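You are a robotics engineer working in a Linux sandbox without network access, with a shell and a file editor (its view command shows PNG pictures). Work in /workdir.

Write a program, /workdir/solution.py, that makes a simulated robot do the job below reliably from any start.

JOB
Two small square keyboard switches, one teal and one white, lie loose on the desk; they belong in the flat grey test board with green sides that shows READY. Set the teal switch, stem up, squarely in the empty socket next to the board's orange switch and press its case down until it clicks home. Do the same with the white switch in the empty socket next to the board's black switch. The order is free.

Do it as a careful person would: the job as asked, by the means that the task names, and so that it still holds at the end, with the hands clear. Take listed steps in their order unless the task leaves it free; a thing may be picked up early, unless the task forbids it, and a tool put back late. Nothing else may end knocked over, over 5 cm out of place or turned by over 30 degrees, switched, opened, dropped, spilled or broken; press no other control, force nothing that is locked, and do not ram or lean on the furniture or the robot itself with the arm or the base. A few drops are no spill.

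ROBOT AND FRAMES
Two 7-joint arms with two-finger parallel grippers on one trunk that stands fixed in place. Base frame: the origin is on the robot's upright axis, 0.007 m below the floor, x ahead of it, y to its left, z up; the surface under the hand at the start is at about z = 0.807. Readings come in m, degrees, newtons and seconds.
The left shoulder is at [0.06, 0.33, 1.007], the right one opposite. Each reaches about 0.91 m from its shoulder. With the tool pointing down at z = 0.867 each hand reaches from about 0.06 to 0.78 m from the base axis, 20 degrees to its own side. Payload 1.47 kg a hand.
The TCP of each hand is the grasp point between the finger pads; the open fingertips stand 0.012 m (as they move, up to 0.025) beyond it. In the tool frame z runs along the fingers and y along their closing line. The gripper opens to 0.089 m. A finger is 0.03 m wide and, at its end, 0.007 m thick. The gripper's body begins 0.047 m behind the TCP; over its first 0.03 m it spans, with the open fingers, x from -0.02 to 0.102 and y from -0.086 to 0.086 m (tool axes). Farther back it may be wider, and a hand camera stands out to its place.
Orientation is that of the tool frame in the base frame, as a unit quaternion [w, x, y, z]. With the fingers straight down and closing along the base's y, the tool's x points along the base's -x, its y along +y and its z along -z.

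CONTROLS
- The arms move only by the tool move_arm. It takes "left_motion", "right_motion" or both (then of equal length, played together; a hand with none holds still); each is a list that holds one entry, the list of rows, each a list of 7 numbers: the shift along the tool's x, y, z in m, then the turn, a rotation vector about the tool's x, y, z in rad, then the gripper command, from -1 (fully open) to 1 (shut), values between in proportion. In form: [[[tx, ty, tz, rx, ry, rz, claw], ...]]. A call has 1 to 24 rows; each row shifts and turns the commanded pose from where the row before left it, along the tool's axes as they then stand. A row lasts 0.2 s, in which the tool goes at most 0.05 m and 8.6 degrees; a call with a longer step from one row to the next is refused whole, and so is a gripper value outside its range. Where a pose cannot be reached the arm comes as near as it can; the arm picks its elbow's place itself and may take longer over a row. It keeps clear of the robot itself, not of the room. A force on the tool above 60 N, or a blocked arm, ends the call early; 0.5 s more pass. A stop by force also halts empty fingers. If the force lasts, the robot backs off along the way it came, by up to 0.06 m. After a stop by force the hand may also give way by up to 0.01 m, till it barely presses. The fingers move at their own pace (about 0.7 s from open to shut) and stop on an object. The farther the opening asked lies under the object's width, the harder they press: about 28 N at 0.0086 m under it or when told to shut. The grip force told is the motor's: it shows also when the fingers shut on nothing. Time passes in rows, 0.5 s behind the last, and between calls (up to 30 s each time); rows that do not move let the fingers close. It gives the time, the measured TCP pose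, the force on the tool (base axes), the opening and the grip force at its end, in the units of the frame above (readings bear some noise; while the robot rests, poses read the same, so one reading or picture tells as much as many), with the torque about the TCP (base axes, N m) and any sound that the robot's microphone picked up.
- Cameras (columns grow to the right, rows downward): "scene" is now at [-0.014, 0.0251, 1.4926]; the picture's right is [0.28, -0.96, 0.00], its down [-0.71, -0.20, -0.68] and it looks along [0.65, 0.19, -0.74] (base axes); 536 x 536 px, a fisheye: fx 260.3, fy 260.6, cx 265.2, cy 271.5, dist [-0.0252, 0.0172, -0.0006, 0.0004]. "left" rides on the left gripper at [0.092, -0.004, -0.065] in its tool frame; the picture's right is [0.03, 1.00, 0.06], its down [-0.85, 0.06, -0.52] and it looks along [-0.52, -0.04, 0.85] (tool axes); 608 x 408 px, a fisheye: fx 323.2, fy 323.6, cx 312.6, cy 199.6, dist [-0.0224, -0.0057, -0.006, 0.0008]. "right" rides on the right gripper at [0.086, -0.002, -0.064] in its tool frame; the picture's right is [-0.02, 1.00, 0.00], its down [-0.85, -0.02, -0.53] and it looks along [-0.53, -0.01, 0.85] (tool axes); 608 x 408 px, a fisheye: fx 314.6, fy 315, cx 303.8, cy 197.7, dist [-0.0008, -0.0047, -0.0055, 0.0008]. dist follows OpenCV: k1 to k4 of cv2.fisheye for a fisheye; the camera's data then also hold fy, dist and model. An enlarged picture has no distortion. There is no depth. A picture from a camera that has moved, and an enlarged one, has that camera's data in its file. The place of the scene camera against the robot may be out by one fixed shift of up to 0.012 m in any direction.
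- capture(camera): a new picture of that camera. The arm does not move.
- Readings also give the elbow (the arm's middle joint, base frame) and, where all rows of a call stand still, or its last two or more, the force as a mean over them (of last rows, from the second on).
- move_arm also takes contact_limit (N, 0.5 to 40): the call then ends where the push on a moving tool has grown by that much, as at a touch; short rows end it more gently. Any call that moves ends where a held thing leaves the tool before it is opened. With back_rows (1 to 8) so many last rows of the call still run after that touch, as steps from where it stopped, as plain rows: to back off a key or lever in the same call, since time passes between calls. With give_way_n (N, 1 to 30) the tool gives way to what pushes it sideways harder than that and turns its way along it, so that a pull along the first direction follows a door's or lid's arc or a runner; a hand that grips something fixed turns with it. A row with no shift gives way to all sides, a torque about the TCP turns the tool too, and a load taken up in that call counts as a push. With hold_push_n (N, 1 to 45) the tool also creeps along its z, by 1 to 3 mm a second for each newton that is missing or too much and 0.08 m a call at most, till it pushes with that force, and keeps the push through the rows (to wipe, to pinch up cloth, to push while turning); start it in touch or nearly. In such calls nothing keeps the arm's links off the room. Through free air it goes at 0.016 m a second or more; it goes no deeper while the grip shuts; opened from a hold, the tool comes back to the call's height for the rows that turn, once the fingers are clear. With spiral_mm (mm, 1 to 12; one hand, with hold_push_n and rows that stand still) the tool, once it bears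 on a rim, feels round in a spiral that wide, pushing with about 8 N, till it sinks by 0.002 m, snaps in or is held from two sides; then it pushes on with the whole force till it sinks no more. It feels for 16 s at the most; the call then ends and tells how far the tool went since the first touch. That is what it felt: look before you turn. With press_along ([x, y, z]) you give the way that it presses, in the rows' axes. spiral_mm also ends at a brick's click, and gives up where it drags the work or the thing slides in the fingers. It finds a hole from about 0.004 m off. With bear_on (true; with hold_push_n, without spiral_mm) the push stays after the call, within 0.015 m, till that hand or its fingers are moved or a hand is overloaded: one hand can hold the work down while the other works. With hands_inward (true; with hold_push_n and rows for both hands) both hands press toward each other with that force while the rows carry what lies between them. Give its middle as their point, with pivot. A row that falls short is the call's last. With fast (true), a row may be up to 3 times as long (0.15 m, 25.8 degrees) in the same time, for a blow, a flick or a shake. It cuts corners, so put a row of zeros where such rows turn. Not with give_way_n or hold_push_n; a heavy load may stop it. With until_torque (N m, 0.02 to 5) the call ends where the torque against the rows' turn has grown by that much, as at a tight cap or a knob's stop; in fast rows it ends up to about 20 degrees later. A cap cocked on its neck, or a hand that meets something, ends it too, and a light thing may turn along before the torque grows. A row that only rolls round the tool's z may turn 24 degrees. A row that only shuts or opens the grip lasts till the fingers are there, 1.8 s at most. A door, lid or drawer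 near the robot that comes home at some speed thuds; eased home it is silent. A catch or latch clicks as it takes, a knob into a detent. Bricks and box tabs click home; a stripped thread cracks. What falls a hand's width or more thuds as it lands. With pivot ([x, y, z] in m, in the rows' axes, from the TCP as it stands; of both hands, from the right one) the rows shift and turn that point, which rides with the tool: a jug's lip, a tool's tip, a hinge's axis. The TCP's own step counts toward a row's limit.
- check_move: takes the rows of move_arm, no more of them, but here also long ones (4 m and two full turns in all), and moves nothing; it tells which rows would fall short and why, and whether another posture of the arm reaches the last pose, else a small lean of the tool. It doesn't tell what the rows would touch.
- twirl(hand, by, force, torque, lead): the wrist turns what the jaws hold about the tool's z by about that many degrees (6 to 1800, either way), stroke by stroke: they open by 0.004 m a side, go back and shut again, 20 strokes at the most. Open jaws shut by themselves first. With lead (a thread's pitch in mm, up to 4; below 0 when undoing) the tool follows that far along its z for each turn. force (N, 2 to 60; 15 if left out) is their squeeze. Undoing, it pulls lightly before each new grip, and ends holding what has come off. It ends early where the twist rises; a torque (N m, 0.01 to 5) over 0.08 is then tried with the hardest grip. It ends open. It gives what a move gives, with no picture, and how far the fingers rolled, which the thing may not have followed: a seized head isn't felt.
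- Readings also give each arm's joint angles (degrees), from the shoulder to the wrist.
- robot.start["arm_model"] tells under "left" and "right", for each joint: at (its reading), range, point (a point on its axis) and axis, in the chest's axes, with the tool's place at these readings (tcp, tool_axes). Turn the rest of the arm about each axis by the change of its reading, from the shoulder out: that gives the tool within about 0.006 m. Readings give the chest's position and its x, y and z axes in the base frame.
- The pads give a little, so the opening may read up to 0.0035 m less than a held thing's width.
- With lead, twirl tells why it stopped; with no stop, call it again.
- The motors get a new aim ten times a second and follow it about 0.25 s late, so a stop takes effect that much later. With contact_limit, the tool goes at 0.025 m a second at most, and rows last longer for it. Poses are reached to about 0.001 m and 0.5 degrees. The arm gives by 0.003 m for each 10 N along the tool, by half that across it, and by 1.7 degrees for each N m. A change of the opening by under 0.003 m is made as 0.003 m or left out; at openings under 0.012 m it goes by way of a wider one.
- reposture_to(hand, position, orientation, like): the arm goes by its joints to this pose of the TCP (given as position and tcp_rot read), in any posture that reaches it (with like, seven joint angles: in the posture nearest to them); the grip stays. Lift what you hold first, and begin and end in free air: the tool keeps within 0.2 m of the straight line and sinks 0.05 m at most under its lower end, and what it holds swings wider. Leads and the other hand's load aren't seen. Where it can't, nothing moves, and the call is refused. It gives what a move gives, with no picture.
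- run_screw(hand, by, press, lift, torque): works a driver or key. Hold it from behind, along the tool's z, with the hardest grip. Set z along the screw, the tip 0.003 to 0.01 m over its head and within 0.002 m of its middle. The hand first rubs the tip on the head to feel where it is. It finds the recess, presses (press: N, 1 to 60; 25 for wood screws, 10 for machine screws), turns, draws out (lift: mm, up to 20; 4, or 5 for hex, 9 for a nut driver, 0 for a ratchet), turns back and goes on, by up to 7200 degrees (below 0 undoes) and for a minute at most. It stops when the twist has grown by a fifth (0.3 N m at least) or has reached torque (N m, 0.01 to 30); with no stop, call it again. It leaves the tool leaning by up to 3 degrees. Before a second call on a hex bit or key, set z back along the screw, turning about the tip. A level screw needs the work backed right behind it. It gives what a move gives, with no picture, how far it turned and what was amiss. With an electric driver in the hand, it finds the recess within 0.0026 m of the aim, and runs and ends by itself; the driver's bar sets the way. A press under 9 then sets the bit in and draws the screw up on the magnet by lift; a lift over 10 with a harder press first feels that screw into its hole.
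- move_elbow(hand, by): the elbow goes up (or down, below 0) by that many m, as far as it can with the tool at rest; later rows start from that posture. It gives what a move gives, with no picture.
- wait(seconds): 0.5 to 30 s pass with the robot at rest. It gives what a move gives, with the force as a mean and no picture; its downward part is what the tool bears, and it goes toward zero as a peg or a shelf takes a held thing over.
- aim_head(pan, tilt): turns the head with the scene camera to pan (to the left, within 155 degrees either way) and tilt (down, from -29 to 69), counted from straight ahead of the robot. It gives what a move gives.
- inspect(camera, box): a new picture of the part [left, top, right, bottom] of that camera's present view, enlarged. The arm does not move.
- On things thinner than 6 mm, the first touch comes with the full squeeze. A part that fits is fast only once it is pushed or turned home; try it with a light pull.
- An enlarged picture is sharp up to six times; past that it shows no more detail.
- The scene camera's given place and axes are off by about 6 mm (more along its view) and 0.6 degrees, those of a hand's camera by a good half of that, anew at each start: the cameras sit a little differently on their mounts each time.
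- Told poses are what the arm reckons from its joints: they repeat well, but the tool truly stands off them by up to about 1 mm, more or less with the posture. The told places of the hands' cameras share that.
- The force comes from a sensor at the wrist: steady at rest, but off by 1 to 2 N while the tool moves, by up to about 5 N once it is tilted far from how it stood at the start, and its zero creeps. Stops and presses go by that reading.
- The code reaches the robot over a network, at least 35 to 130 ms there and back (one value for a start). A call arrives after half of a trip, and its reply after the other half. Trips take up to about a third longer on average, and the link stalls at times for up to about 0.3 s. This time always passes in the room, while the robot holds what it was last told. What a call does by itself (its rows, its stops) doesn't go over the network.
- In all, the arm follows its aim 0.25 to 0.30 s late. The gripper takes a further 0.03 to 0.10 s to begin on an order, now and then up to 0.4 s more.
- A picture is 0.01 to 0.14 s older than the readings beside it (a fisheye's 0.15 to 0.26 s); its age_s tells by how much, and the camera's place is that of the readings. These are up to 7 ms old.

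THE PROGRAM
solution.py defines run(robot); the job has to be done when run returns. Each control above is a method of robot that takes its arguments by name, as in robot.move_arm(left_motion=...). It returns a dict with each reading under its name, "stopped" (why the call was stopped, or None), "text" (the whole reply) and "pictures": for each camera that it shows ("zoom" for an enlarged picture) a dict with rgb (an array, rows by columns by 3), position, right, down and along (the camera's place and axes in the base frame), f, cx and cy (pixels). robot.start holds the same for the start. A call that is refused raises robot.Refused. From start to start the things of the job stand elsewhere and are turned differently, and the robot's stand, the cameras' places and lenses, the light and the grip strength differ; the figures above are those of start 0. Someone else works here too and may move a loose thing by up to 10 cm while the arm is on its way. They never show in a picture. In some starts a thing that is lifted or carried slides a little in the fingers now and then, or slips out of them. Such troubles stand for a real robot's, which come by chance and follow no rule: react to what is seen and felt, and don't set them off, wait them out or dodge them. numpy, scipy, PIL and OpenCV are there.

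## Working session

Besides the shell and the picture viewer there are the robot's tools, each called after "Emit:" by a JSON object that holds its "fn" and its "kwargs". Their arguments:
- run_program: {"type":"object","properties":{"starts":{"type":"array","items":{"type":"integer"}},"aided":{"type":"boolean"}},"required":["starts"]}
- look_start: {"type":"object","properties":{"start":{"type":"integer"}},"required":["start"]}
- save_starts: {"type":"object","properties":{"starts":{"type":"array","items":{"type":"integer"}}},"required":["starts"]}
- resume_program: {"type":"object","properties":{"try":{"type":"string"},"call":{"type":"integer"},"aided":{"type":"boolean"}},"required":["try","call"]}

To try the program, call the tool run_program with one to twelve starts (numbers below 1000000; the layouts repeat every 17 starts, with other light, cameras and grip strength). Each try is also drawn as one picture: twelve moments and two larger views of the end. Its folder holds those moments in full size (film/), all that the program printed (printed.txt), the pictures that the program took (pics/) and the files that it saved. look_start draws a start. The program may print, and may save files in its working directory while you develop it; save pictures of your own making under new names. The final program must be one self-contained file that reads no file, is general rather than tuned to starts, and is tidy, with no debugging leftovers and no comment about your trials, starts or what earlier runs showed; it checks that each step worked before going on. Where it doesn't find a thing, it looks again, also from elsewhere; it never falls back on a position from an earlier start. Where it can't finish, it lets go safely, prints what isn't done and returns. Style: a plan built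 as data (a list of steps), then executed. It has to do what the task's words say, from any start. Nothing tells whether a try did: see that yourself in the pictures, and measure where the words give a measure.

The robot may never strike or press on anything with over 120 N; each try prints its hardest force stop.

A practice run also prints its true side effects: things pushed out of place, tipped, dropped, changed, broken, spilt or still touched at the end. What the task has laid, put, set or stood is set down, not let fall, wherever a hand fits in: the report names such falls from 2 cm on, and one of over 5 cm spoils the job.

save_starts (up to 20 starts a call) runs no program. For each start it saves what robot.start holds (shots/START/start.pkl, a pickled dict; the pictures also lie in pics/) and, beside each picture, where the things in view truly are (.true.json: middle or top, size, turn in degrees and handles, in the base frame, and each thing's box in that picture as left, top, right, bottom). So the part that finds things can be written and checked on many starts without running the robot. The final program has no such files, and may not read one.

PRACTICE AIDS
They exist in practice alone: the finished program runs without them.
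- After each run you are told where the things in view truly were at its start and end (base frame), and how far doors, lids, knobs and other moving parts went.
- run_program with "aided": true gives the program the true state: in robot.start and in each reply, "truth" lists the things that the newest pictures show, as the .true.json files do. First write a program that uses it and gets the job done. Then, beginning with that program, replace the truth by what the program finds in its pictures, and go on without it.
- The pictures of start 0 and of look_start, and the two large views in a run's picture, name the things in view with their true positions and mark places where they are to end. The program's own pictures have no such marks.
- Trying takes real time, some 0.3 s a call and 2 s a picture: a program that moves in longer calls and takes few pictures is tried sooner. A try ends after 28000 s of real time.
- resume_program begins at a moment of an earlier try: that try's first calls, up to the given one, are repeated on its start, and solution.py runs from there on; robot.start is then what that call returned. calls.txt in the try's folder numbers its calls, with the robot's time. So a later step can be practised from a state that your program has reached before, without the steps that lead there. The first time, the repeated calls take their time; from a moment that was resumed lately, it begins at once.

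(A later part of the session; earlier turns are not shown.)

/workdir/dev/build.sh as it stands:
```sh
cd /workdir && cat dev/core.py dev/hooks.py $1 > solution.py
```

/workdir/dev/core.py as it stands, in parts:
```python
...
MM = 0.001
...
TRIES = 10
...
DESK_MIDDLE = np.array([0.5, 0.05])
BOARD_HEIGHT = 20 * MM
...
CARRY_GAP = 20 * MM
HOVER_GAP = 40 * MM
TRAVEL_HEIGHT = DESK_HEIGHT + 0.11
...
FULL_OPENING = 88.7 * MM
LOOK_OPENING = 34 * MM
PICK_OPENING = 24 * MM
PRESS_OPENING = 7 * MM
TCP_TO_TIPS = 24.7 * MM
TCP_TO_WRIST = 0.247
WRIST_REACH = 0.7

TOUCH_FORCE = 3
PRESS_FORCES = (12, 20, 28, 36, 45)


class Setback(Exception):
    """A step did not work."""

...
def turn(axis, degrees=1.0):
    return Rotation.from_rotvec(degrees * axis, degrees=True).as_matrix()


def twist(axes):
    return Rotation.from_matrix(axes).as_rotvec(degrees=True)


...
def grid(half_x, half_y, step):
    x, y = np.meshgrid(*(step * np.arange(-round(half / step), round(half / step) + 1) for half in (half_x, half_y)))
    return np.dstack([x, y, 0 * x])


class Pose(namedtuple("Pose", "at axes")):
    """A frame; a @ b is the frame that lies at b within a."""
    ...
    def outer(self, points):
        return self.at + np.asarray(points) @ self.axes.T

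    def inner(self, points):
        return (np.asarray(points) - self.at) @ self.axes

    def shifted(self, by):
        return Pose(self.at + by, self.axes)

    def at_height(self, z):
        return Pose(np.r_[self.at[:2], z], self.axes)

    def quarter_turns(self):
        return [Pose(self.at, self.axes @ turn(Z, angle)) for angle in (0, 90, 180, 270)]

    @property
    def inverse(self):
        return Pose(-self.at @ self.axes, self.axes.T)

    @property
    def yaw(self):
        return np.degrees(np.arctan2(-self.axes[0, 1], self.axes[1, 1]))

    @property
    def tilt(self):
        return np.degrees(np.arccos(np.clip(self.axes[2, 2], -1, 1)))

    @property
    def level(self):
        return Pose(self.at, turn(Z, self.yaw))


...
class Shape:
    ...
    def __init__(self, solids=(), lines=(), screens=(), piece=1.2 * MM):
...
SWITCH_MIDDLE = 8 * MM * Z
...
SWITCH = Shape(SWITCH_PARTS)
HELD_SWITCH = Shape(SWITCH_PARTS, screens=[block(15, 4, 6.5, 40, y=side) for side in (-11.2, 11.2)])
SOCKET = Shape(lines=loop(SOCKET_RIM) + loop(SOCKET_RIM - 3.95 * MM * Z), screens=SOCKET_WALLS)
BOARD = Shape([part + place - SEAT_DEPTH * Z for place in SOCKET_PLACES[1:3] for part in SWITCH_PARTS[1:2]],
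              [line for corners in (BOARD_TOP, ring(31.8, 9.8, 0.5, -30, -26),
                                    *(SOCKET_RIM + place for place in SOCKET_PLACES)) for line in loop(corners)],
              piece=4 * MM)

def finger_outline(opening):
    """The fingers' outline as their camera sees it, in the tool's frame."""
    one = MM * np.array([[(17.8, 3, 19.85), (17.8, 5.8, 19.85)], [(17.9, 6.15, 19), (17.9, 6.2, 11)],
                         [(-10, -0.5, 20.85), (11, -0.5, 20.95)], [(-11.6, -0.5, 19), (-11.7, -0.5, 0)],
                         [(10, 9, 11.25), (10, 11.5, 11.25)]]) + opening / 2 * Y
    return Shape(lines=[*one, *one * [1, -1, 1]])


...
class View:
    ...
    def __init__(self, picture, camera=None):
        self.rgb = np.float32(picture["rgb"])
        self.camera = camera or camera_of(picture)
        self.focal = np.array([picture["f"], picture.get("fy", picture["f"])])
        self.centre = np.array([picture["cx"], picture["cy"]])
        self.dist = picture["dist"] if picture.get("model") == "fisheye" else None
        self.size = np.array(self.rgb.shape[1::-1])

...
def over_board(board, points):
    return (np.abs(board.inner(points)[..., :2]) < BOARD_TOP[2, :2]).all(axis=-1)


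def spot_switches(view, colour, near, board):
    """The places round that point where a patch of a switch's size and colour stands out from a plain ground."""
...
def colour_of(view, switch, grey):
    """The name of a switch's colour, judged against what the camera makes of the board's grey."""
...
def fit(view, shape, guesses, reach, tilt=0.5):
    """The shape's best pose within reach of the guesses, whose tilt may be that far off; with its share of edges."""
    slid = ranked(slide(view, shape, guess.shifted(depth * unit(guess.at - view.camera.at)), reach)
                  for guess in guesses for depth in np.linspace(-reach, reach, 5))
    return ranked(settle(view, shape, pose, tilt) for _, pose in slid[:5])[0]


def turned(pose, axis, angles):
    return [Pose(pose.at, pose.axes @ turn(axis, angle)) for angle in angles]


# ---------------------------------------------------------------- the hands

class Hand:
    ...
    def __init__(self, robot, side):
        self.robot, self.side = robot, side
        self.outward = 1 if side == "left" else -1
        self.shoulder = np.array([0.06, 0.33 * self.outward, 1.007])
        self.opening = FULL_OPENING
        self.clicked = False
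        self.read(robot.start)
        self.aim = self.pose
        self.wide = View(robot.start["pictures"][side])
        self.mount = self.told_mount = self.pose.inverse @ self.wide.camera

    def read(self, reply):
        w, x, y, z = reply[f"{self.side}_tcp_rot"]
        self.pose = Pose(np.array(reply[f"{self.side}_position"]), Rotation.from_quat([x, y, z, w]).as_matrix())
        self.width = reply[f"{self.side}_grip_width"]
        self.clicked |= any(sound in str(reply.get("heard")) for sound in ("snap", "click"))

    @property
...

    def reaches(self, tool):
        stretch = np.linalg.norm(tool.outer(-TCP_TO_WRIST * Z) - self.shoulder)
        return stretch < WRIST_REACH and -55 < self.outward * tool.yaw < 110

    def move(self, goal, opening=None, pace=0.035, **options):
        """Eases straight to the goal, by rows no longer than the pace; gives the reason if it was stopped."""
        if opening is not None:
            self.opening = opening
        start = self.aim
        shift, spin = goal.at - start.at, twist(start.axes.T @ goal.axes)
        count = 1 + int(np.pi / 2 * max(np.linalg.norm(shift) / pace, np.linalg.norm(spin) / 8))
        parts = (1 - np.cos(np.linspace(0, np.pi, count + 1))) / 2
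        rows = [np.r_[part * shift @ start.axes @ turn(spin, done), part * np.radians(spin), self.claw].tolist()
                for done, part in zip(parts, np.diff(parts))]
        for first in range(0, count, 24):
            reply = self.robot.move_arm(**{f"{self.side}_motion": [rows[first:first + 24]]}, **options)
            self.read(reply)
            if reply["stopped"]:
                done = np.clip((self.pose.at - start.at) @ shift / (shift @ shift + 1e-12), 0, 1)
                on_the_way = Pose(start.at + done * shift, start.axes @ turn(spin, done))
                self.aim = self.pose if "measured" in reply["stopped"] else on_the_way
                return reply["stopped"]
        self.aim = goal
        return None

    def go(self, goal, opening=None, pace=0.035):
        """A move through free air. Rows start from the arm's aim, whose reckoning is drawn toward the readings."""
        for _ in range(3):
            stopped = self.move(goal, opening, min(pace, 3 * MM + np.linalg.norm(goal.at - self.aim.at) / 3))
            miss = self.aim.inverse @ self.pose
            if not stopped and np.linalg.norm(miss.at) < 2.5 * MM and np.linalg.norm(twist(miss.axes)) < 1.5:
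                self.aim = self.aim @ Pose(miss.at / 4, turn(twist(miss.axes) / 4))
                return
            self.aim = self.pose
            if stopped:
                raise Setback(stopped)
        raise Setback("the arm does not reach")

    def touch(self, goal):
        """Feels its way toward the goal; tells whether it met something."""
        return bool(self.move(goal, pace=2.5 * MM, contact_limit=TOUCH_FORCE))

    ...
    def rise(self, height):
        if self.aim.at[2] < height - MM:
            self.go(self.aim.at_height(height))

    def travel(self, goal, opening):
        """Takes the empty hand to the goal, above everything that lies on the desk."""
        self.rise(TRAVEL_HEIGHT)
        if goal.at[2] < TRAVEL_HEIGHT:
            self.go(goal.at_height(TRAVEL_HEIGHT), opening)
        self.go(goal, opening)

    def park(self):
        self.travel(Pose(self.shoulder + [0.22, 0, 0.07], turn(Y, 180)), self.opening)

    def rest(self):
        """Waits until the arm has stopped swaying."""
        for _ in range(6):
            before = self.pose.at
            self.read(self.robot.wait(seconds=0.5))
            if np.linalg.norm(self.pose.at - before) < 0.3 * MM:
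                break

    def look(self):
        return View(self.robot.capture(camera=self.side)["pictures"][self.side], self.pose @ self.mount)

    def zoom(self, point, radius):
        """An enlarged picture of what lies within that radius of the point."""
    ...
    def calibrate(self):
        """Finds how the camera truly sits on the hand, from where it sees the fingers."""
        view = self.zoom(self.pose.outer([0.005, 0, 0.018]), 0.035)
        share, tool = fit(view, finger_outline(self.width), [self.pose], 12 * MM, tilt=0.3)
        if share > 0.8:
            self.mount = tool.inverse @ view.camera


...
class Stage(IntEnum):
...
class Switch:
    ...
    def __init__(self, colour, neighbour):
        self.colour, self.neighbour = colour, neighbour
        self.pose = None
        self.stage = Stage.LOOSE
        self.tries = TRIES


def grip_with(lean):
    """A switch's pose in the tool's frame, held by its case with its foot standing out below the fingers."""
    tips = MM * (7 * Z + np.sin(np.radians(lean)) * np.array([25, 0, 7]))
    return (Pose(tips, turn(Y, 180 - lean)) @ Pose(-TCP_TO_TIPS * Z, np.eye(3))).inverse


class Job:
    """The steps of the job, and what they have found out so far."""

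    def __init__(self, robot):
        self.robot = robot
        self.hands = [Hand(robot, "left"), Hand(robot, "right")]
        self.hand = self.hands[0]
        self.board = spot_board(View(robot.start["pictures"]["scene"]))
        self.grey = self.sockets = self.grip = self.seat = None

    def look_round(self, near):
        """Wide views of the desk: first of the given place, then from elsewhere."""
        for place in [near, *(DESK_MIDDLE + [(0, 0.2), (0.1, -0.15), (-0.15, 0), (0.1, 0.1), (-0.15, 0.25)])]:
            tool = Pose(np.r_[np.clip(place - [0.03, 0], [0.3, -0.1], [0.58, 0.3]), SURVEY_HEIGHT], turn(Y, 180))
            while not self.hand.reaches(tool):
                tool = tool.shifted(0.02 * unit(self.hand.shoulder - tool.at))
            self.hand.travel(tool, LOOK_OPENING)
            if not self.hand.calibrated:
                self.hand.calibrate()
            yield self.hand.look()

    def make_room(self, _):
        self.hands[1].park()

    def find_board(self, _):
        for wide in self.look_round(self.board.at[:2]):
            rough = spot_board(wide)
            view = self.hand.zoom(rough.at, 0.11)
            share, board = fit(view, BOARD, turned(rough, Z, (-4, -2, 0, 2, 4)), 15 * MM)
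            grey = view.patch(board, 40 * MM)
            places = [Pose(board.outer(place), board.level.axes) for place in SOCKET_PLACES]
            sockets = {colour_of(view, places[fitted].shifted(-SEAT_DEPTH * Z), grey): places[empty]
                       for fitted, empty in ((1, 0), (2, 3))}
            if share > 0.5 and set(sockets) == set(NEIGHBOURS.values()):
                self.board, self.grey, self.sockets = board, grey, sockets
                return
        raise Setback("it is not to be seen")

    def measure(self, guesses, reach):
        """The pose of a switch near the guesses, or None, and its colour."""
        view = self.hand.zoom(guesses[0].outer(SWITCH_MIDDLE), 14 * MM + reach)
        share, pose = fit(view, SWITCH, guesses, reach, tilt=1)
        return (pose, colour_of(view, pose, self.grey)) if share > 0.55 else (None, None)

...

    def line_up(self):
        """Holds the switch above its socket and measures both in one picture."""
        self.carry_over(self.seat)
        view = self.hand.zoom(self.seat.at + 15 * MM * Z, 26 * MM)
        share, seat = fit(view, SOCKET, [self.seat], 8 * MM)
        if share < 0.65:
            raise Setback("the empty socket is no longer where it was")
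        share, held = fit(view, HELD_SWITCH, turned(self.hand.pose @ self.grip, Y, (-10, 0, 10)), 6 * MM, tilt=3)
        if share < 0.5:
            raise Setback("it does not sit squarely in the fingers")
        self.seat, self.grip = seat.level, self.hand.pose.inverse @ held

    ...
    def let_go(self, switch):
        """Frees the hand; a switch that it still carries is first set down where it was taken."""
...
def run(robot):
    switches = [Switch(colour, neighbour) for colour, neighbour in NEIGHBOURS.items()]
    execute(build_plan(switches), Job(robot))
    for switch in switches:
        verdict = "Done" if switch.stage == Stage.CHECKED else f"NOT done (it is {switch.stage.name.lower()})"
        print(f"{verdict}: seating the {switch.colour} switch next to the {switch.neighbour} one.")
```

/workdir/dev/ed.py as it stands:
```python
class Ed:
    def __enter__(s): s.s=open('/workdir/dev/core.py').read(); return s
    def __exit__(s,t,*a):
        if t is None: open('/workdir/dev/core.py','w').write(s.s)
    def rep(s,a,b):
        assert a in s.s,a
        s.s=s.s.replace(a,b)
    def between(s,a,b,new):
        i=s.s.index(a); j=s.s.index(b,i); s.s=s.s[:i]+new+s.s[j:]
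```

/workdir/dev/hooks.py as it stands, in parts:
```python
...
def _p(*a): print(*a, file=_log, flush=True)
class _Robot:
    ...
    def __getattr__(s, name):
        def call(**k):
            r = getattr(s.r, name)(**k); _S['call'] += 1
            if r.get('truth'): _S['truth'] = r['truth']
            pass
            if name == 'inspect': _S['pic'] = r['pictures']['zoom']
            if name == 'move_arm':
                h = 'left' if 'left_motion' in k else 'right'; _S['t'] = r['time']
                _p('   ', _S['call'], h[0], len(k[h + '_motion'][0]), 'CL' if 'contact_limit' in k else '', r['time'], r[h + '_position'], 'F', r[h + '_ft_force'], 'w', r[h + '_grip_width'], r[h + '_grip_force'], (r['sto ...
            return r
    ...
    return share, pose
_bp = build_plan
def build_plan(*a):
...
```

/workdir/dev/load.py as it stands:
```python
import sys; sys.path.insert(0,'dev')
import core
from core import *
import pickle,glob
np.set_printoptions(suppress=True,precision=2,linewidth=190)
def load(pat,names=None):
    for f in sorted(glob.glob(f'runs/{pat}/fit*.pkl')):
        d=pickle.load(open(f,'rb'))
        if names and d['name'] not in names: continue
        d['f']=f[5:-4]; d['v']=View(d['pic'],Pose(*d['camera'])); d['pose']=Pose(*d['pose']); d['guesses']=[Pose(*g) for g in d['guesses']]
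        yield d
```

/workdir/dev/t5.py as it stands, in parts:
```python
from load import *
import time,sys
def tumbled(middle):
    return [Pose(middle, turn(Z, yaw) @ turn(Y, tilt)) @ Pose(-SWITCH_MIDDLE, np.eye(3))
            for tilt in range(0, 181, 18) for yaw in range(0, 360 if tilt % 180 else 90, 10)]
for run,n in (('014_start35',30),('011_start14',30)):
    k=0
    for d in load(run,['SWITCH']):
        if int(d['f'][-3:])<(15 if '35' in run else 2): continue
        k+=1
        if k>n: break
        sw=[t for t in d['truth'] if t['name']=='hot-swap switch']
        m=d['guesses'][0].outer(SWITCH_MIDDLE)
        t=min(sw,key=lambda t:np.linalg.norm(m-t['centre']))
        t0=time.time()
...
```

```bash
cd /workdir; timeout 550 python3 dev/t5.py
```

```text
014_start35/fit015 up 0.73 all 0.73 tilt 1 yaw -0 ytilt 0.00 true 0 -90.0 err [ 2.07 -0.97  1.92] 4.0s
014_start35/fit017 up 0.91 all 0.91 tilt 1 yaw -0 ytilt 0.00 true 0 -90.0 err [ 0.55 -0.4   0.32] 7.1s
014_start35/fit018 up 0.93 all 0.93 tilt 1 yaw -0 ytilt 0.00 true 0 -90.0 err [-0.06 -0.37 -0.26] 5.2s
014_start35/fit020 up 0.33 all 0.90 tilt 144 yaw -86 ytilt 0.01 true 144 -177.0 err [ 1.94 -0.23  1.92] 4.1s
014_start35/fit021 up 0.32 all 0.34 tilt 90 yaw -178 ytilt 0.02 true 0 -71.0 err [-66.62 -76.38 -10.41] 3.8s
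014_start35/fit022 up 0.22 all 0.27 tilt 161 yaw 91 ytilt 0.03 true 0 -72.0 err [-75.96  40.88 -19.09] 4.1s
014_start35/fit023 up 0.42 all 0.40 tilt 151 yaw 131 ytilt 0.11 true 0 -72.0 err [-121.73  184.26  -25.7 ] 3.0s
014_start35/fit024 up 0.26 all 0.31 tilt 160 yaw 164 ytilt 0.07 true 0 -71.0 err [-90.74 -54.15  12.  ] 3.6s
014_start35/fit025 up 0.38 all 0.90 tilt 144 yaw -86 ytilt 0.02 true 144 -177.0 err [2.89 1.94 0.88] 3.1s
014_start35/fit026 up 0.33 all 0.41 tilt 108 yaw -82 ytilt -0.02 true 0 -71.0 err [-51.43 -84.68  -5.68] 1.5s
014_start35/fit027 up 0.38 all 0.65 tilt 106 yaw -71 ytilt 0.08 true 0 -71.0 err [-93.75 -56.48 -12.17] 1.6s
014_start35/fit028 up 0.38 all 0.43 tilt 125 yaw -73 ytilt -0.02 true 0 -71.0 err [-28.76 -26.12 -10.75] 2.1s
014_start35/fit029 up 0.46 all 0.43 tilt 158 yaw -65 ytilt 0.04 true 0 -71.0 err [-40.51   3.67 -25.57] 2.1s
014_start35/fit030 up 0.35 all 0.91 tilt 144 yaw -86 ytilt 0.01 true 144 -177.0 err [ 3.06 -0.81  0.63] 2.9s
014_start35/fit031 up 0.29 all 0.54 tilt 125 yaw 33 ytilt 0.02 true 144 -177.0 err [407.49  98.41 -10.99] 2.1s
014_start35/fit032 up 0.19 all 0.31 tilt 174 yaw -1 ytilt 0.10 true 144 -177.0 err [ 19.86   4.31 -18.83] 3.1s
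014_start35/fit033 up 0.24 all 0.38 tilt 146 yaw -85 ytilt 0.02 true 0 -71.0 err [ 186.41 -155.7   -13.83] 3.0s
014_start35/fit034 up 0.33 all 0.46 tilt 22 yaw 92 ytilt 0.06 true 0 -71.0 err [ -15.29 -194.83  -20.39] 2.6s
014_start35/fit035 up 0.23 all 0.94 tilt 144 yaw -86 ytilt 0.01 true 144 -177.0 err [1.21 0.56 3.48] 3.0s
014_start35/fit036 up 0.76 all 0.76 tilt 1 yaw 19 ytilt 0.01 true 0 -72.0 err [1.35 0.76 2.13] 3.3s
014_start35/fit037 up 0.53 all 0.59 tilt 176 yaw 19 ytilt -0.02 true 0 -72.0 err [-18.55 -25.24 -37.99] 3.4s
014_start35/fit038 up 0.34 all 0.45 tilt 164 yaw -87 ytilt -0.00 true 0 -71.0 err [-241.45  -88.72  -16.32] 3.3s
014_start35/fit039 up 0.21 all 0.28 tilt 146 yaw -7 ytilt -0.02 true 144 -177.0 err [162.47 114.59  -1.41] 2.9s
014_start35/fit040 up 0.43 all 0.83 tilt 144 yaw -86 ytilt 0.01 true 144 -177.0 err [ 3.53  1.02 -0.11] 4.1s
014_start35/fit041 up 0.29 all 0.54 tilt 141 yaw -5 ytilt -0.07 true 144 -177.0 err [372.8   85.02  15.56] 2.9s
014_start35/fit042 up 0.26 all 0.41 tilt 141 yaw -71 ytilt 0.01 true 0 -71.0 err [-26.63 -21.41  -4.55] 3.6s
014_start35/fit043 up 0.00 all 0.00 tilt 0 yaw -0 ytilt 0.00 true 0 -71.0 err [-147.24  -28.5    -0.1 ] 0.6s
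014_start35/fit044 up 0.20 all 0.24 tilt 40 yaw 18 ytilt -0.02 true 0 -72.0 err [-9.58 -5.16 -1.55] 3.3s
014_start35/fit045 up 0.27 all 0.78 tilt 144 yaw -86 ytilt 0.01 true 144 -177.0 err [2.32 2.19 3.32] 2.9s
014_start35/fit046 up 0.39 all 0.31 tilt 169 yaw 4 ytilt -0.03 true 0 -72.0 err [-86.36  53.92  -1.42] 3.1s
011_start14/fit002 up 0.34 all 0.48 tilt 138 yaw -22 ytilt -0.21 true 0 74.0 err [ -2.3  -41.97 -20.06] 4.5s
011_start14/fit003 up 0.82 all 0.82 tilt 0 yaw -6 ytilt 0.00 true 0 -96.0 err [ 0.79 -0.35  1.02] 2.8s
011_start14/fit005 up 0.95 all 0.95 tilt 0 yaw 84 ytilt -0.01 true 0 -96.0 err [ 1.22 -0.28  0.33] 6.6s
011_start14/fit006 up 0.96 all 0.96 tilt 0 yaw 84 ytilt -0.01 true 0 -96.0 err [ 1.09 -0.27  0.24] 4.5s
011_start14/fit010 up 0.25 all 0.89 tilt 90 yaw 130 ytilt -0.01 true 90 -160.0 err [1.81 0.1  1.37] 3.7s
011_start14/fit011 up 0.30 all 0.40 tilt 142 yaw -15 ytilt 0.03 true 0 74.0 err [ 25.04  39.93 -21.79] 3.4s
011_start14/fit012 up 0.77 all 0.77 tilt 1 yaw 82 ytilt -0.01 true 0 -98.0 err [ 2.21 -0.49  0.99] 2.7s
011_start14/fit013 up 0.65 all 0.50 tilt 172 yaw 73 ytilt -0.08 true 0 74.0 err [-0.98 -0.76 -0.57] 3.5s
011_start14/fit014 up 0.36 all 0.50 tilt 160 yaw -21 ytilt -0.11 true 0 74.0 err [37.63  2.45  2.27] 3.3s
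011_start14/fit015 up 0.25 all 0.91 tilt 90 yaw 130 ytilt -0.00 true 90 -160.0 err [1.81 0.08 1.28] 3.4s
011_start14/fit016 up 0.29 all 0.28 tilt 164 yaw -22 ytilt 0.05 true 0 74.0 err [ 18.11  38.75 -13.19] 3.1s
011_start14/fit017 up 0.79 all 0.79 tilt 1 yaw 82 ytilt -0.01 true 0 -98.0 err [ 2.36 -0.35  0.73] 2.6s
011_start14/fit018 up 0.66 all 0.57 tilt 1 yaw 73 ytilt 0.01 true 0 74.0 err [-4.23 -0.95  9.44] 3.4s
011_start14/fit019 up 0.38 all 0.52 tilt 150 yaw -17 ytilt -0.01 true 0 74.0 err [ 53.62   0.2  -18.1 ] 3.2s
011_start14/fit020 up 0.29 all 0.76 tilt 90 yaw 130 ytilt -0.01 true 90 -160.0 err [1.16 0.07 2.11] 2.4s
011_start14/fit021 up 0.23 all 0.33 tilt 157 yaw -5 ytilt 0.15 true 90 -160.0 err [-18.48 -12.93 -13.43] 2.7s
011_start14/fit022 up 0.21 all 0.26 tilt 161 yaw 98 ytilt 0.02 true 0 74.0 err [ -8.92  10.25 -16.81] 2.6s
011_start14/fit023 up 0.73 all 0.46 tilt 137 yaw -20 ytilt -0.03 true 0 74.0 err [-0.39 -2.36  0.74] 2.4s
011_start14/fit024 up 0.79 all 0.79 tilt 1 yaw 82 ytilt -0.02 true 0 -98.0 err [ 1.82 -0.33  2.35] 2.3s
011_start14/fit025 up 0.28 all 0.82 tilt 91 yaw 130 ytilt -0.00 true 90 -160.0 err [2.52 0.65 0.67] 2.8s
011_start14/fit026 up 0.33 all 0.39 tilt 163 yaw 161 ytilt 0.07 true 0 74.0 err [ 2.33 44.96  5.79] 3.5s
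011_start14/fit027 up 0.80 all 0.80 tilt 1 yaw 82 ytilt -0.01 true 0 -98.0 err [ 2.08 -0.14  2.02] 4.3s
011_start14/fit028 up 0.68 all 0.49 tilt 165 yaw -11 ytilt 0.01 true 0 74.0 err [ 2.01  2.37 -2.45] 3.6s
011_start14/fit029 up 0.23 all 0.32 tilt 127 yaw -102 ytilt -0.20 true 90 -160.0 err [-190.2    -7.4     1.17] 2.8s
011_start14/fit030 up 0.32 all 0.80 tilt 91 yaw 130 ytilt -0.00 true 90 -160.0 err [0.6  1.27 2.58] 2.5s
011_start14/fit031 up 0.76 all 0.76 tilt 1 yaw 82 ytilt -0.02 true 0 -98.0 err [2.1  0.2  2.24] 2.7s
011_start14/fit032 up 0.28 all 0.27 tilt 126 yaw -32 ytilt 0.10 true 90 -160.0 err [-29.65 -19.54 -19.03] 2.6s
011_start14/fit033 up 0.18 all 0.29 tilt 38 yaw 11 ytilt -0.05 true 0 74.0 err [152.26 -35.03  -9.09] 2.1s
011_start14/fit034 up 0.22 all 0.39 tilt 134 yaw -28 ytilt -0.11 true 0 74.0 err [-36.8   16.62 -21.39] 2.7s
011_start14/fit035 up 0.33 all 0.51 tilt 108 yaw -77 ytilt -0.04 true 0 74.0 err [-10.98 -78.91  -3.44] 2.1s
```

```bash
cd /workdir/dev; cp core.py core_v1.py; cat > e20.py <<'E'
from ed import Ed
with Ed() as e:
    e.rep('''PICK_OPENING = 24 * MM
''','''PICK_PLAY = 8.5 * MM
''')
    e.rep('''WRIST_REACH = 0.7
''','''WRIST_REACH = 0.7
EASY_POSTURE = [70, -35, -40, 120, -20, 85, -143]

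# Ways to move a switch that lies badly: the tool's lean as it takes it and as it sets it down,
# and how far across the fingers the switch then sits.
ROLLS = ((10, -55, -5 * MM), (-55, 10, -5 * MM), (0, 0, 0), (0, 0, -9 * MM), (0, 0, 13 * MM))
ROLL_YAW = 100
''')
    e.rep('''    def quarter_turns(self):
        return [Pose(self.at, self.axes @ turn(Z, angle)) for angle in (0, 90, 180, 270)]
''','''    def turned(self, axis, angles):
        return [Pose(self.at, self.axes @ turn(axis, angle)) for angle in angles]

    def quarter_turns(self):
        return self.turned(Z, (0, 90, 180, 270))
''')
    e.rep('''

def turned(pose, axis, angles):
    return [Pose(pose.at, pose.axes @ turn(axis, angle)) for angle in angles]
''','')
    e.rep('turned(rough, Z, (','rough.turned(Z, (')
    e.rep('turned(self.hand.pose @ self.grip, Y, (-10, 0, 10))','self.held.turned(Y, (-10, 0, 10))')
    e.rep('''def finger_outline(opening):''','''def lying(middle, yaw, tilt):
    """A switch's pose, tipped about its own y axis."""
    return Pose(middle, turn(Z, yaw) @ turn(Y, tilt)) @ Pose(-SWITCH_MIDDLE, np.eye(3))


def resting(switch, height):
    """The switch's pose with its lowest point at that height."""
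    return switch.shifted((height - switch.outer(SWITCH.points)[:, 2].min()) * Z)


def finger_outline(opening):''')
    e.rep('''        self.clicked = False
        self.read(robot.start)''','''        self.clicked = False
        self.barred = []
        self.read(robot.start)''')
    e.rep('''        self.opening = FULL_OPENING
''','''        self.parked = Pose(self.shoulder + [0.22, 0, 0.07], turn(Y, 180))
        self.opening = FULL_OPENING
''')
    e.rep('''        self.width = reply[f"{self.side}_grip_width"]
''','''        self.width = reply[f"{self.side}_grip_width"]
        self.joints = reply[f"{self.side}_joint angles"]
''')
    e.between('    def reaches(self, tool):','    def move(self','''    def reaches(self, tool):
        """Whether the pose suits the arm, and none straight above or below it has failed before."""
        wrist = tool.outer(-TCP_TO_WRIST * Z)
        leans_well = tool.tilt > 155 or self.outward * (wrist - tool.at)[1] > 0.7 * TCP_TO_WRIST
        failed = any(np.linalg.norm((tool.at - other.at)[:2]) < 4 * MM
                     and np.linalg.norm(twist(other.axes.T @ tool.axes)) < 5 for other in self.barred)
        return (np.linalg.norm(wrist - self.shoulder) < WRIST_REACH and -50 < self.outward * tool.yaw <= 130
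                and leans_well and not failed)

''')
    e.rep('''            if stopped:
                raise Setback(stopped)
        raise Setback("the arm does not reach")
''','''            if stopped and "left the tool" in stopped:
                raise Setback("it slipped out of the fingers")
            if stopped:
                break
        self.barred.append(goal)
        raise Setback(stopped or "the arm does not reach")
''')
    e.between('    def park(self):','    def rest(self):','''    def park(self):
        self.rise(TRAVEL_HEIGHT)
        self.move(self.parked)
        self.aim = self.pose

    def unwind(self):
        """Changes the arm's posture if its wrist is wound up against the way in which it has to turn."""
        if self.joints[6] > 90:
            self.park()
            self.read(self.robot.reposture_to(hand=self.side, position=self.parked.at.tolist(),
                                              orientation=[0, 0, 1, 0], like=EASY_POSTURE))
            self.aim = self.pose

''')
    e.rep('''        self.pose = None
''','''        self.pose = self.first_place = None
''')
    e.between('def grip_with(lean):','class Job:','''Way = namedtuple("Way", "effort hand grip start goal")


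def tips_at(point, yaw, lean, across=0.0):
    """The tool's pose that has the point between its fingertips, so far across their width."""
    return Pose(point, turn(Z, yaw) @ turn(Y, 180 - lean)) @ Pose(-across * X - TCP_TO_TIPS * Z, np.eye(3))


def grip_with(lean):
    """A switch's pose in the tool's frame, held by its case with its foot standing out below the fingers."""
    return tips_at(MM * (7 * Z + np.sin(np.radians(lean)) * np.array([25, 0, 7])), 0, lean).inverse


def opening_for(grip):
    return 2 * np.abs(grip.outer(SWITCH.points)[:, 1]).max() + PICK_PLAY


''')
    e.rep('''    def __init__(self, robot):
        self.robot = robot
''','''    def __init__(self, robot, switches):
        self.robot, self.switches = robot, switches
''')
    e.rep('Job(robot))','Job(robot, switches))')
    e.rep('''    def look_round(self, near):''','''    @property
    def held(self):
        return self.hand.pose @ self.grip

    def look_round(self, near):''')
    e.rep('''        self.hands[1].park()
''','''        self.hands[1].park()
        self.hand.unwind()
''')
    e.between('    def measure(self, guesses, reach):','    def line_up(self):','''    def examine(self, place):
        """The pose, whichever way up, and the colour of a switch near that place; None and None if there is none."""
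        view = self.hand.zoom(place, 28 * MM)
        share, pose = fit(view, SWITCH, [lying(place, yaw, 0) for yaw in range(0, 90, 9)], 14 * MM, tilt=1)
        if share < 0.72:
            guesses = [lying(place, yaw, tilt) for yaw in range(0, 360, 10) for tilt in range(18, 181, 18)]
            tipped = fit(view, SWITCH, guesses, 14 * MM, tilt=4)
            if tipped[0] > max(share, 0.66):
                share, pose = tipped
        height = self.board.inner(pose.outer(SWITCH_MIDDLE))[2] + BOARD_HEIGHT
        return (pose, colour_of(view, pose, self.grey)) if share > 0.55 and 0 < height < 45 * MM else (None, None)

    def pick_out(self, switch, wide):
        """Looks for the switch in a wide view; tells whether it is there."""
        for place in spot_switches(wide, switch.colour, switch.whereabouts, self.board):
            pose, colour = self.examine(place)
            if colour == switch.colour:
                switch.pose, switch.first_pose = pose, switch.first_pose or pose
                return True
        return False

    def find_switch(self, switch):
        for wide in self.look_round(switch.whereabouts):
            if self.pick_out(switch, wide):
                for other in self.switches:
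                    if other is not switch and other.stage == Stage.LOOSE:
                        self.pick_out(other, wide)
                return
        raise Setback("it is not to be seen")

    def remeasure(self, switch, reach):
        """Refines the switch's pose; tells whether it is still within that reach of where it was."""
        view = self.hand.zoom(switch.pose.outer(SWITCH_MIDDLE), 14 * MM + reach)
        share, pose = fit(view, SWITCH, switch.pose.turned(Z @ switch.pose.axes, (-6, 0, 6)), reach, tilt=1)
        if share > 0.55:
            switch.pose = pose
        return share > 0.55

    def in_socket(self, switch, pose):
        offset = self.sockets[switch.neighbour].inner(pose.at)
        return np.linalg.norm(offset[:2]) < 8 * MM and offset[2] < -1.3 * MM and pose.tilt < 7

    def obstacles(self, switch):
        others = [other.pose.outer(SWITCH.points) for other in self.switches if other.pose and other is not switch]
        return np.vstack([self.board.outer(BOARD.points), *others])

    def cost(self, way, switch):
        """A way's effort, with much added for whatever lies where its open fingers would be."""
        x, y, z = (way.start @ way.grip.inverse).inner(self.obstacles(switch)).T
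        up = TCP_TO_TIPS - z
        half_width = opening_for(way.grip) / 2 + 9 * MM + up / 2
        crowding = np.sum((np.abs(x - 3 * MM) < 17 * MM) & (np.abs(y) < half_width) & (up > 0))
        return way.effort + 60 * (way.hand is not self.hand) + CROWDED * np.sqrt(crowding)

    def best(self, ways, switch):
        ways = [way for way in ways if all(way.hand.reaches(pose @ way.grip.inverse) for pose in (way.start, way.goal))]
        return min(ways, key=lambda way: self.cost(way, switch), default=None)

    def ways_to_socket(self, switch):
        for hand, lean, start, goal in product(self.hands, (0, 8, 15), switch.pose.quarter_turns(),
                                               self.sockets[switch.neighbour].quarter_turns()):
            yield Way(15 * lean + abs(start.yaw) + abs(goal.yaw), hand, grip_with(lean), start, goal)

    def clear_place(self, switch, hand):
        """A place near where the switch first stood, at which the hand has room to roll it."""
        first = switch.first_pose.at_height(self.board.at[2] - BOARD_HEIGHT).at + SWITCH_MIDDLE
        places = first + grid(0.12, 0.12, 0.02).reshape(-1, 3)
        room = np.linalg.norm(places[:, None, :2] - self.obstacles(switch)[:, :2], axis=2).min(axis=1)
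        return min((place for place in places[(room > 45 * MM) & ~over_board(self.board, places)]
                    if hand.reaches(tips_at(place, hand.outward * ROLL_YAW, 15))),
                   key=lambda place: np.linalg.norm(place - first), default=first)

    def ways_to_clear_place(self, switch):
        middle = switch.pose.outer(SWITCH_MIDDLE)
        for hand in self.hands:
            place = self.clear_place(switch, hand)
            for square, (lean, last_lean, across) in product(switch.pose.level.quarter_turns()
                                                             + self.board.quarter_turns(), ROLLS):
                if lean >= 0 or np.linalg.norm(middle - place) < 30 * MM:
                    grip = tips_at(middle - MM * Z, square.yaw, lean, across).inverse @ switch.pose
                    goal = tips_at(place, hand.outward * ROLL_YAW, last_lean, across) @ grip
                    skew = np.degrees(np.arccos(min(1, np.abs(grip.axes[1]).max())))
                    effort = 2 * goal.tilt + 5 * skew + 100 * abs(grip.axes[1, 2]) + abs(across) / MM
                    yield Way(effort, hand, grip, switch.pose, resting(goal, self.board.at[2] - BOARD_HEIGHT))

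    def adopt(self, way, switch):
        if way is None:
            raise Setback("no hand can take it from there")
        self.grip, switch.pose = way.grip, way.start
        if way.hand is not self.hand:
            self.hand.park()
            self.hand = way.hand
            self.hand.unwind()

    def stand_up(self, switch):
        """Moves and rolls a switch that is tipped or hemmed in, until it stands in the clear on its foot."""
        for _ in range(6):
            direct = self.best(self.ways_to_socket(switch), switch)
            if switch.pose.tilt < 10 and direct and self.cost(direct, switch) < CROWDED:
                return
            way = self.best(self.ways_to_clear_place(switch), switch)
            self.adopt(way, switch)
            self.approach(switch)
            self.pick_up(switch)
            switch.pose = way.goal
            self.set_down(switch)
            pose, _ = self.examine(way.goal.outer(SWITCH_MIDDLE))
            if pose is None:
                raise Setback("it is not where it was set down")
            switch.pose = pose
        raise Setback("it keeps falling over")

    def choose_grip(self, switch):
        way = self.best(self.ways_to_socket(switch), switch)
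        self.adopt(way, switch)
        self.sockets[switch.neighbour] = way.goal

    def tool_at(self, pose, above=0.0):
        """The tool's pose that has the switch, in the present grip, so far above the given pose."""
        return pose.shifted(above * Z) @ self.grip.inverse

    def approach(self, switch):
        hand = self.hand
        hand.travel(self.tool_at(switch.pose, HOVER_GAP), LOOK_OPENING)
        hand.calibrate()
        if not (hand.calibrated and self.remeasure(switch, 12 * MM)):
            hand.barred.append(hand.aim)
            raise Setback("the camera does not make it out where it was")
        switch.stage = max(switch.stage, Stage.INSERTED) if self.in_socket(switch, switch.pose) else Stage.LOOSE

    def pick_up(self, switch):
        hand = self.hand
        hand.go(self.tool_at(switch.pose, 20 * MM), opening_for(self.grip))
        if hand.touch(self.tool_at(switch.pose)) and (self.held.at - switch.pose.at)[2] > 3 * MM:
            hand.barred.append(hand.aim)
            raise Setback("the fingers met something on the way down")
        self.remeasure(switch, 2 * MM)
        hand.move(hand.aim, opening=0)
        if not 13 * MM < hand.width < opening_for(self.grip) - 6 * MM:
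            hand.move(hand.aim, opening_for(self.grip))
            raise Setback("the fingers did not shut on its case")
        self.grip = hand.pose.inverse @ switch.pose
        hand.clicked = False

    def carry_over(self, place):
        """Takes the held switch over a place, just high enough to clear the board's switches."""
        self.hand.go(self.tool_at(resting(place, self.board.at[2] + CARRY_GAP)), pace=0.025)
        if not self.hand.holding:
            raise Setback("it slipped out of the fingers")

''')
E
python3 e20.py; sed -n '/def line_up/,/^# ---.*the plan/p' core.py
cd /workdir; python3 - <<'E'
import json,glob,numpy as np
for i in range(17):
    T={}
    sw=[];oth={}
    for f in glob.glob(f'shots/{i}/pics/*.true.json'):
        d=json.load(open(f)); d=d if isinstance(d,list) else d.get('things',d)
        for t in d:
            if t['name']=='hot-swap switch': sw.append(tuple(t['centre']))
            else: oth[t['name']]=t
    sw=np.array(sorted(set(sw),key=lambda c:c[2]))[:2]
    b=oth['hot-swap board']
    print(i,sw[:,:2].tolist(),round(np.linalg.norm(sw[0]-sw[1]),3),b['centre'][:2],b['yaw'],[ (k,oth[k]['centre'][:2]) for k in ('keycap box',) if k in oth], oth.get('computer glass door',{}).get('pivot'))
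E
```

```text
    def line_up(self):
        """Holds the switch above its socket and measures both in one picture."""
        self.carry_over(self.seat)
        view = self.hand.zoom(self.seat.at + 15 * MM * Z, 26 * MM)
        share, seat = fit(view, SOCKET, [self.seat], 8 * MM)
        if share < 0.65:
            raise Setback("the empty socket is no longer where it was")
        share, held = fit(view, HELD_SWITCH, self.held.turned(Y, (-10, 0, 10)), 6 * MM, tilt=3)
        if share < 0.5:
            raise Setback("it does not sit squarely in the fingers")
        self.seat, self.grip = seat.level, self.hand.pose.inverse @ held

    def set_in(self, switch):
        hand = self.hand
        self.carry_over(switch.pose)
        for _ in range(TRIES):
            self.line_up()
            hand.go(self.tool_at(self.seat, 4 * MM))
            met = hand.touch(self.tool_at(self.seat, -7 * MM))
            if met and hand.holding and self.in_socket(hand.pose @ self.grip):
                switch.pose = hand.pose @ self.grip
                return
        raise Setback("it keeps landing on the socket's rim")

    def press_home(self, switch):
        """Presses the case down: by the grip, or else with the fingertips on either side of the stem."""
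        hand = self.hand
        if not hand.holding:
            hand.clicked = False
            hand.go(self.tool_at(switch.pose, 16 * MM), PRESS_OPENING)
            if not hand.touch(self.tool_at(switch.pose)):
                raise Setback("the fingertips did not meet its case")
        for force in PRESS_FORCES:
            if not hand.clicked:
                hand.press(force)
        hand.press(1)
        if not hand.clicked:
            raise Setback("it did not click")

    def let_go(self, switch):
        """Frees the hand; a switch that it still carries is first set down where it was taken."""
        hand = self.hand
        if hand.opening == 0 and switch.stage >= Stage.HELD and not self.in_socket(hand.pose @ self.grip):
            if hand.holding:
                self.carry_over(hand.pose @ self.grip)
                self.carry_over(switch.pose)
                hand.touch(self.tool_at(switch.pose, -5 * MM))
            switch.pose, switch.stage = hand.pose @ self.grip, Stage.LOOSE
        if hand.opening == 0:
            hand.move(hand.aim, PICK_OPENING)
        hand.rise(self.board.at[2] + TCP_TO_TIPS + HOVER_GAP)

    def check(self, switch):
        self.let_go(switch)
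        self.remeasure(switch, 10 * MM)
        if not self.in_socket(switch.pose):
            raise Setback("it is not in its socket")

    def withdraw(self, _):
        self.hand.park()


# ---------------------------------------------------------------- the plan
0 [[0.405, 0.168], [0.499, 0.18]] 0.095 [0.328, 0.012] 129.0 [] None
1 [[0.636, 0.139], [0.526, 0.12]] 0.112 [0.431, -0.06] -71.0 [] [0.654, -0.301, 0.895]Traceback (most recent call last):
  File "<stdin>", line 12, in <module>
IndexError: too many indices for array: array is 1-dimensional, but 2 were indexed
```

```bash
cd /workdir/dev; cat > e21.py <<'E'
from ed import Ed
with Ed() as e:
    e.rep('''ROLL_YAW = 100
''','''ROLL_YAW = 100
CROWDED = 600
''')
    e.rep('[:2]) < 4 * MM\n','[:2]) < 7 * MM\n')
    e.rep('''        self.pose = self.first_place = None
        self.stage = Stage.LOOSE
        self.tries = TRIES
''','''        self.pose = self.first_pose = self.socket = None
        self.stage = Stage.LOOSE
        self.tries = TRIES

    @property
    def whereabouts(self):
        return self.pose.at[:2] if self.pose else DESK_MIDDLE

    def in_socket(self, pose):
        offset = self.socket.inner(pose.at)
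        return np.linalg.norm(offset[:2]) < 8 * MM and offset[2] < -1.3 * MM and pose.tilt < 7
''')
    e.between('    def in_socket(self, switch, pose):','    def obstacles','')
    e.rep('self.in_socket(switch, switch.pose)','switch.in_socket(switch.pose)')
    e.rep('''switch.pose.quarter_turns(),
                                               self.sockets[switch.neighbour].quarter_turns()):''','''switch.pose.quarter_turns(),
                                               switch.socket.quarter_turns()):''')
    e.rep('self.sockets[switch.neighbour] = way.goal','switch.socket = way.goal')
    e.rep('self.grey = self.sockets = self.grip = self.seat = None','self.grey = self.grip = None')
    e.rep('''                self.board, self.grey, self.sockets = board, grey, sockets
''','''                self.board, self.grey = board, grey
                for switch in self.switches:
                    switch.socket = sockets[switch.neighbour]
''')
    e.between('    def line_up(self):','    def press_home','''    def line_up(self, switch):
        """Holds the switch above its socket and measures both in one picture."""
        self.carry_over(switch.socket)
        view = self.hand.zoom(switch.socket.at + 15 * MM * Z, 26 * MM)
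        share, socket = fit(view, SOCKET, [switch.socket], 8 * MM)
        if share < 0.65:
            raise Setback("the empty socket is no longer where it was")
        share, held = fit(view, HELD_SWITCH, self.held.turned(Y, (-10, 0, 10)), 6 * MM, tilt=3)
        if share < 0.5:
            raise Setback("it does not sit squarely in the fingers")
        switch.socket, self.grip = socket.level, self.hand.pose.inverse @ held

    def set_in(self, switch):
        hand = self.hand
        self.carry_over(switch.pose)
        for _ in range(TRIES):
            self.line_up(switch)
            hand.go(self.tool_at(switch.socket, 4 * MM))
            if hand.touch(self.tool_at(switch.socket, -7 * MM)) and hand.holding and switch.in_socket(self.held):
                switch.pose = self.held
                return
        raise Setback("it keeps landing on the socket's rim")

''')
    e.between('    def let_go(self, switch):','    def withdraw','''    def let_go(self, switch):
        """Frees the hand; a switch that it carries is first set down at the switch's noted pose."""
        hand = self.hand
        if hand.opening == 0 and not switch.in_socket(self.held):
            if hand.holding:
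                self.carry_over(self.held)
                self.carry_over(switch.pose)
                hand.touch(self.tool_at(switch.pose, -5 * MM))
            switch.pose, switch.stage = self.held, Stage.LOOSE
        if hand.opening == 0:
            hand.move(hand.aim, opening_for(self.grip))
        hand.rise(self.board.at[2] + TCP_TO_TIPS + HOVER_GAP)

    def check(self, switch):
        self.let_go(switch)
        if not (self.remeasure(switch, 10 * MM) and switch.in_socket(switch.pose)):
            raise Setback("it is not to be seen in its socket")

''')
    e.rep('self.set_down(switch)','self.let_go(switch)')
E
python3 e21.py; grep -n "seat\b\|PICK_OPENING\|self.sockets" core.py; python3 -m pyflakes core.py 2>&1 | head
python3 - <<'E'
s=open('/workdir/dev/hooks.py').read()
s=s.replace("if name == 'move_arm':\n                h = 'left' if 'left_motion' in k else 'right'","if name in ('move_arm', 'reposture_to'):\n                h = k.get('hand') or ('left' if 'left_motion' in k else 'right')")
s=s.replace("len(k[h + '_motion'][0])","len(k.get(h + '_motion', [[]])[0])")
s=s.replace("r[h + '_grip_force'], (r","r[h + '_grip_force'], 'J', [round(j) for j in r[h + '_joint angles']], (r")
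s=s.replace("_bp = build_plan","""_ad = Job.adopt
def _adopt(self, way, switch):
    if way:
        a, b = way.start @ way.grip.inverse, way.goal @ way.grip.inverse
        _p(f"  WAY {way.hand.side} cost {self.cost(way, switch):.0f} effort {way.effort:.0f} from {a.at * 1000} yaw {a.yaw:.0f} tilt {a.tilt:.0f} to {b.at * 1000} yaw {b.yaw:.0f} tilt {b.tilt:.0f}; switch tilt {way.start.tilt:.0f} -> {way.goal.tilt:.0f}")
    return _ad(self, way, switch)
Job.adopt = _adopt
_bp = build_plan""")
open('/workdir/dev/hooks.py','w').write(s)
E
sh build.sh; grep -n "^7[0-9] " /workdir/runs/014_start35/calls.txt
```

```text
python3.13: No module named pyflakes
70:70 81.2 s move_arm
71:71 82.3 s wait
72:72 82.4 s inspect
73:73 83.7 s move_arm
74:74 85.1 s move_arm
75:75 87.6 s move_arm
76:76 88.7 s move_arm
77:77 89.9 s move_arm
78:78 91.3 s move_arm
79:79 93.4 s move_arm
```

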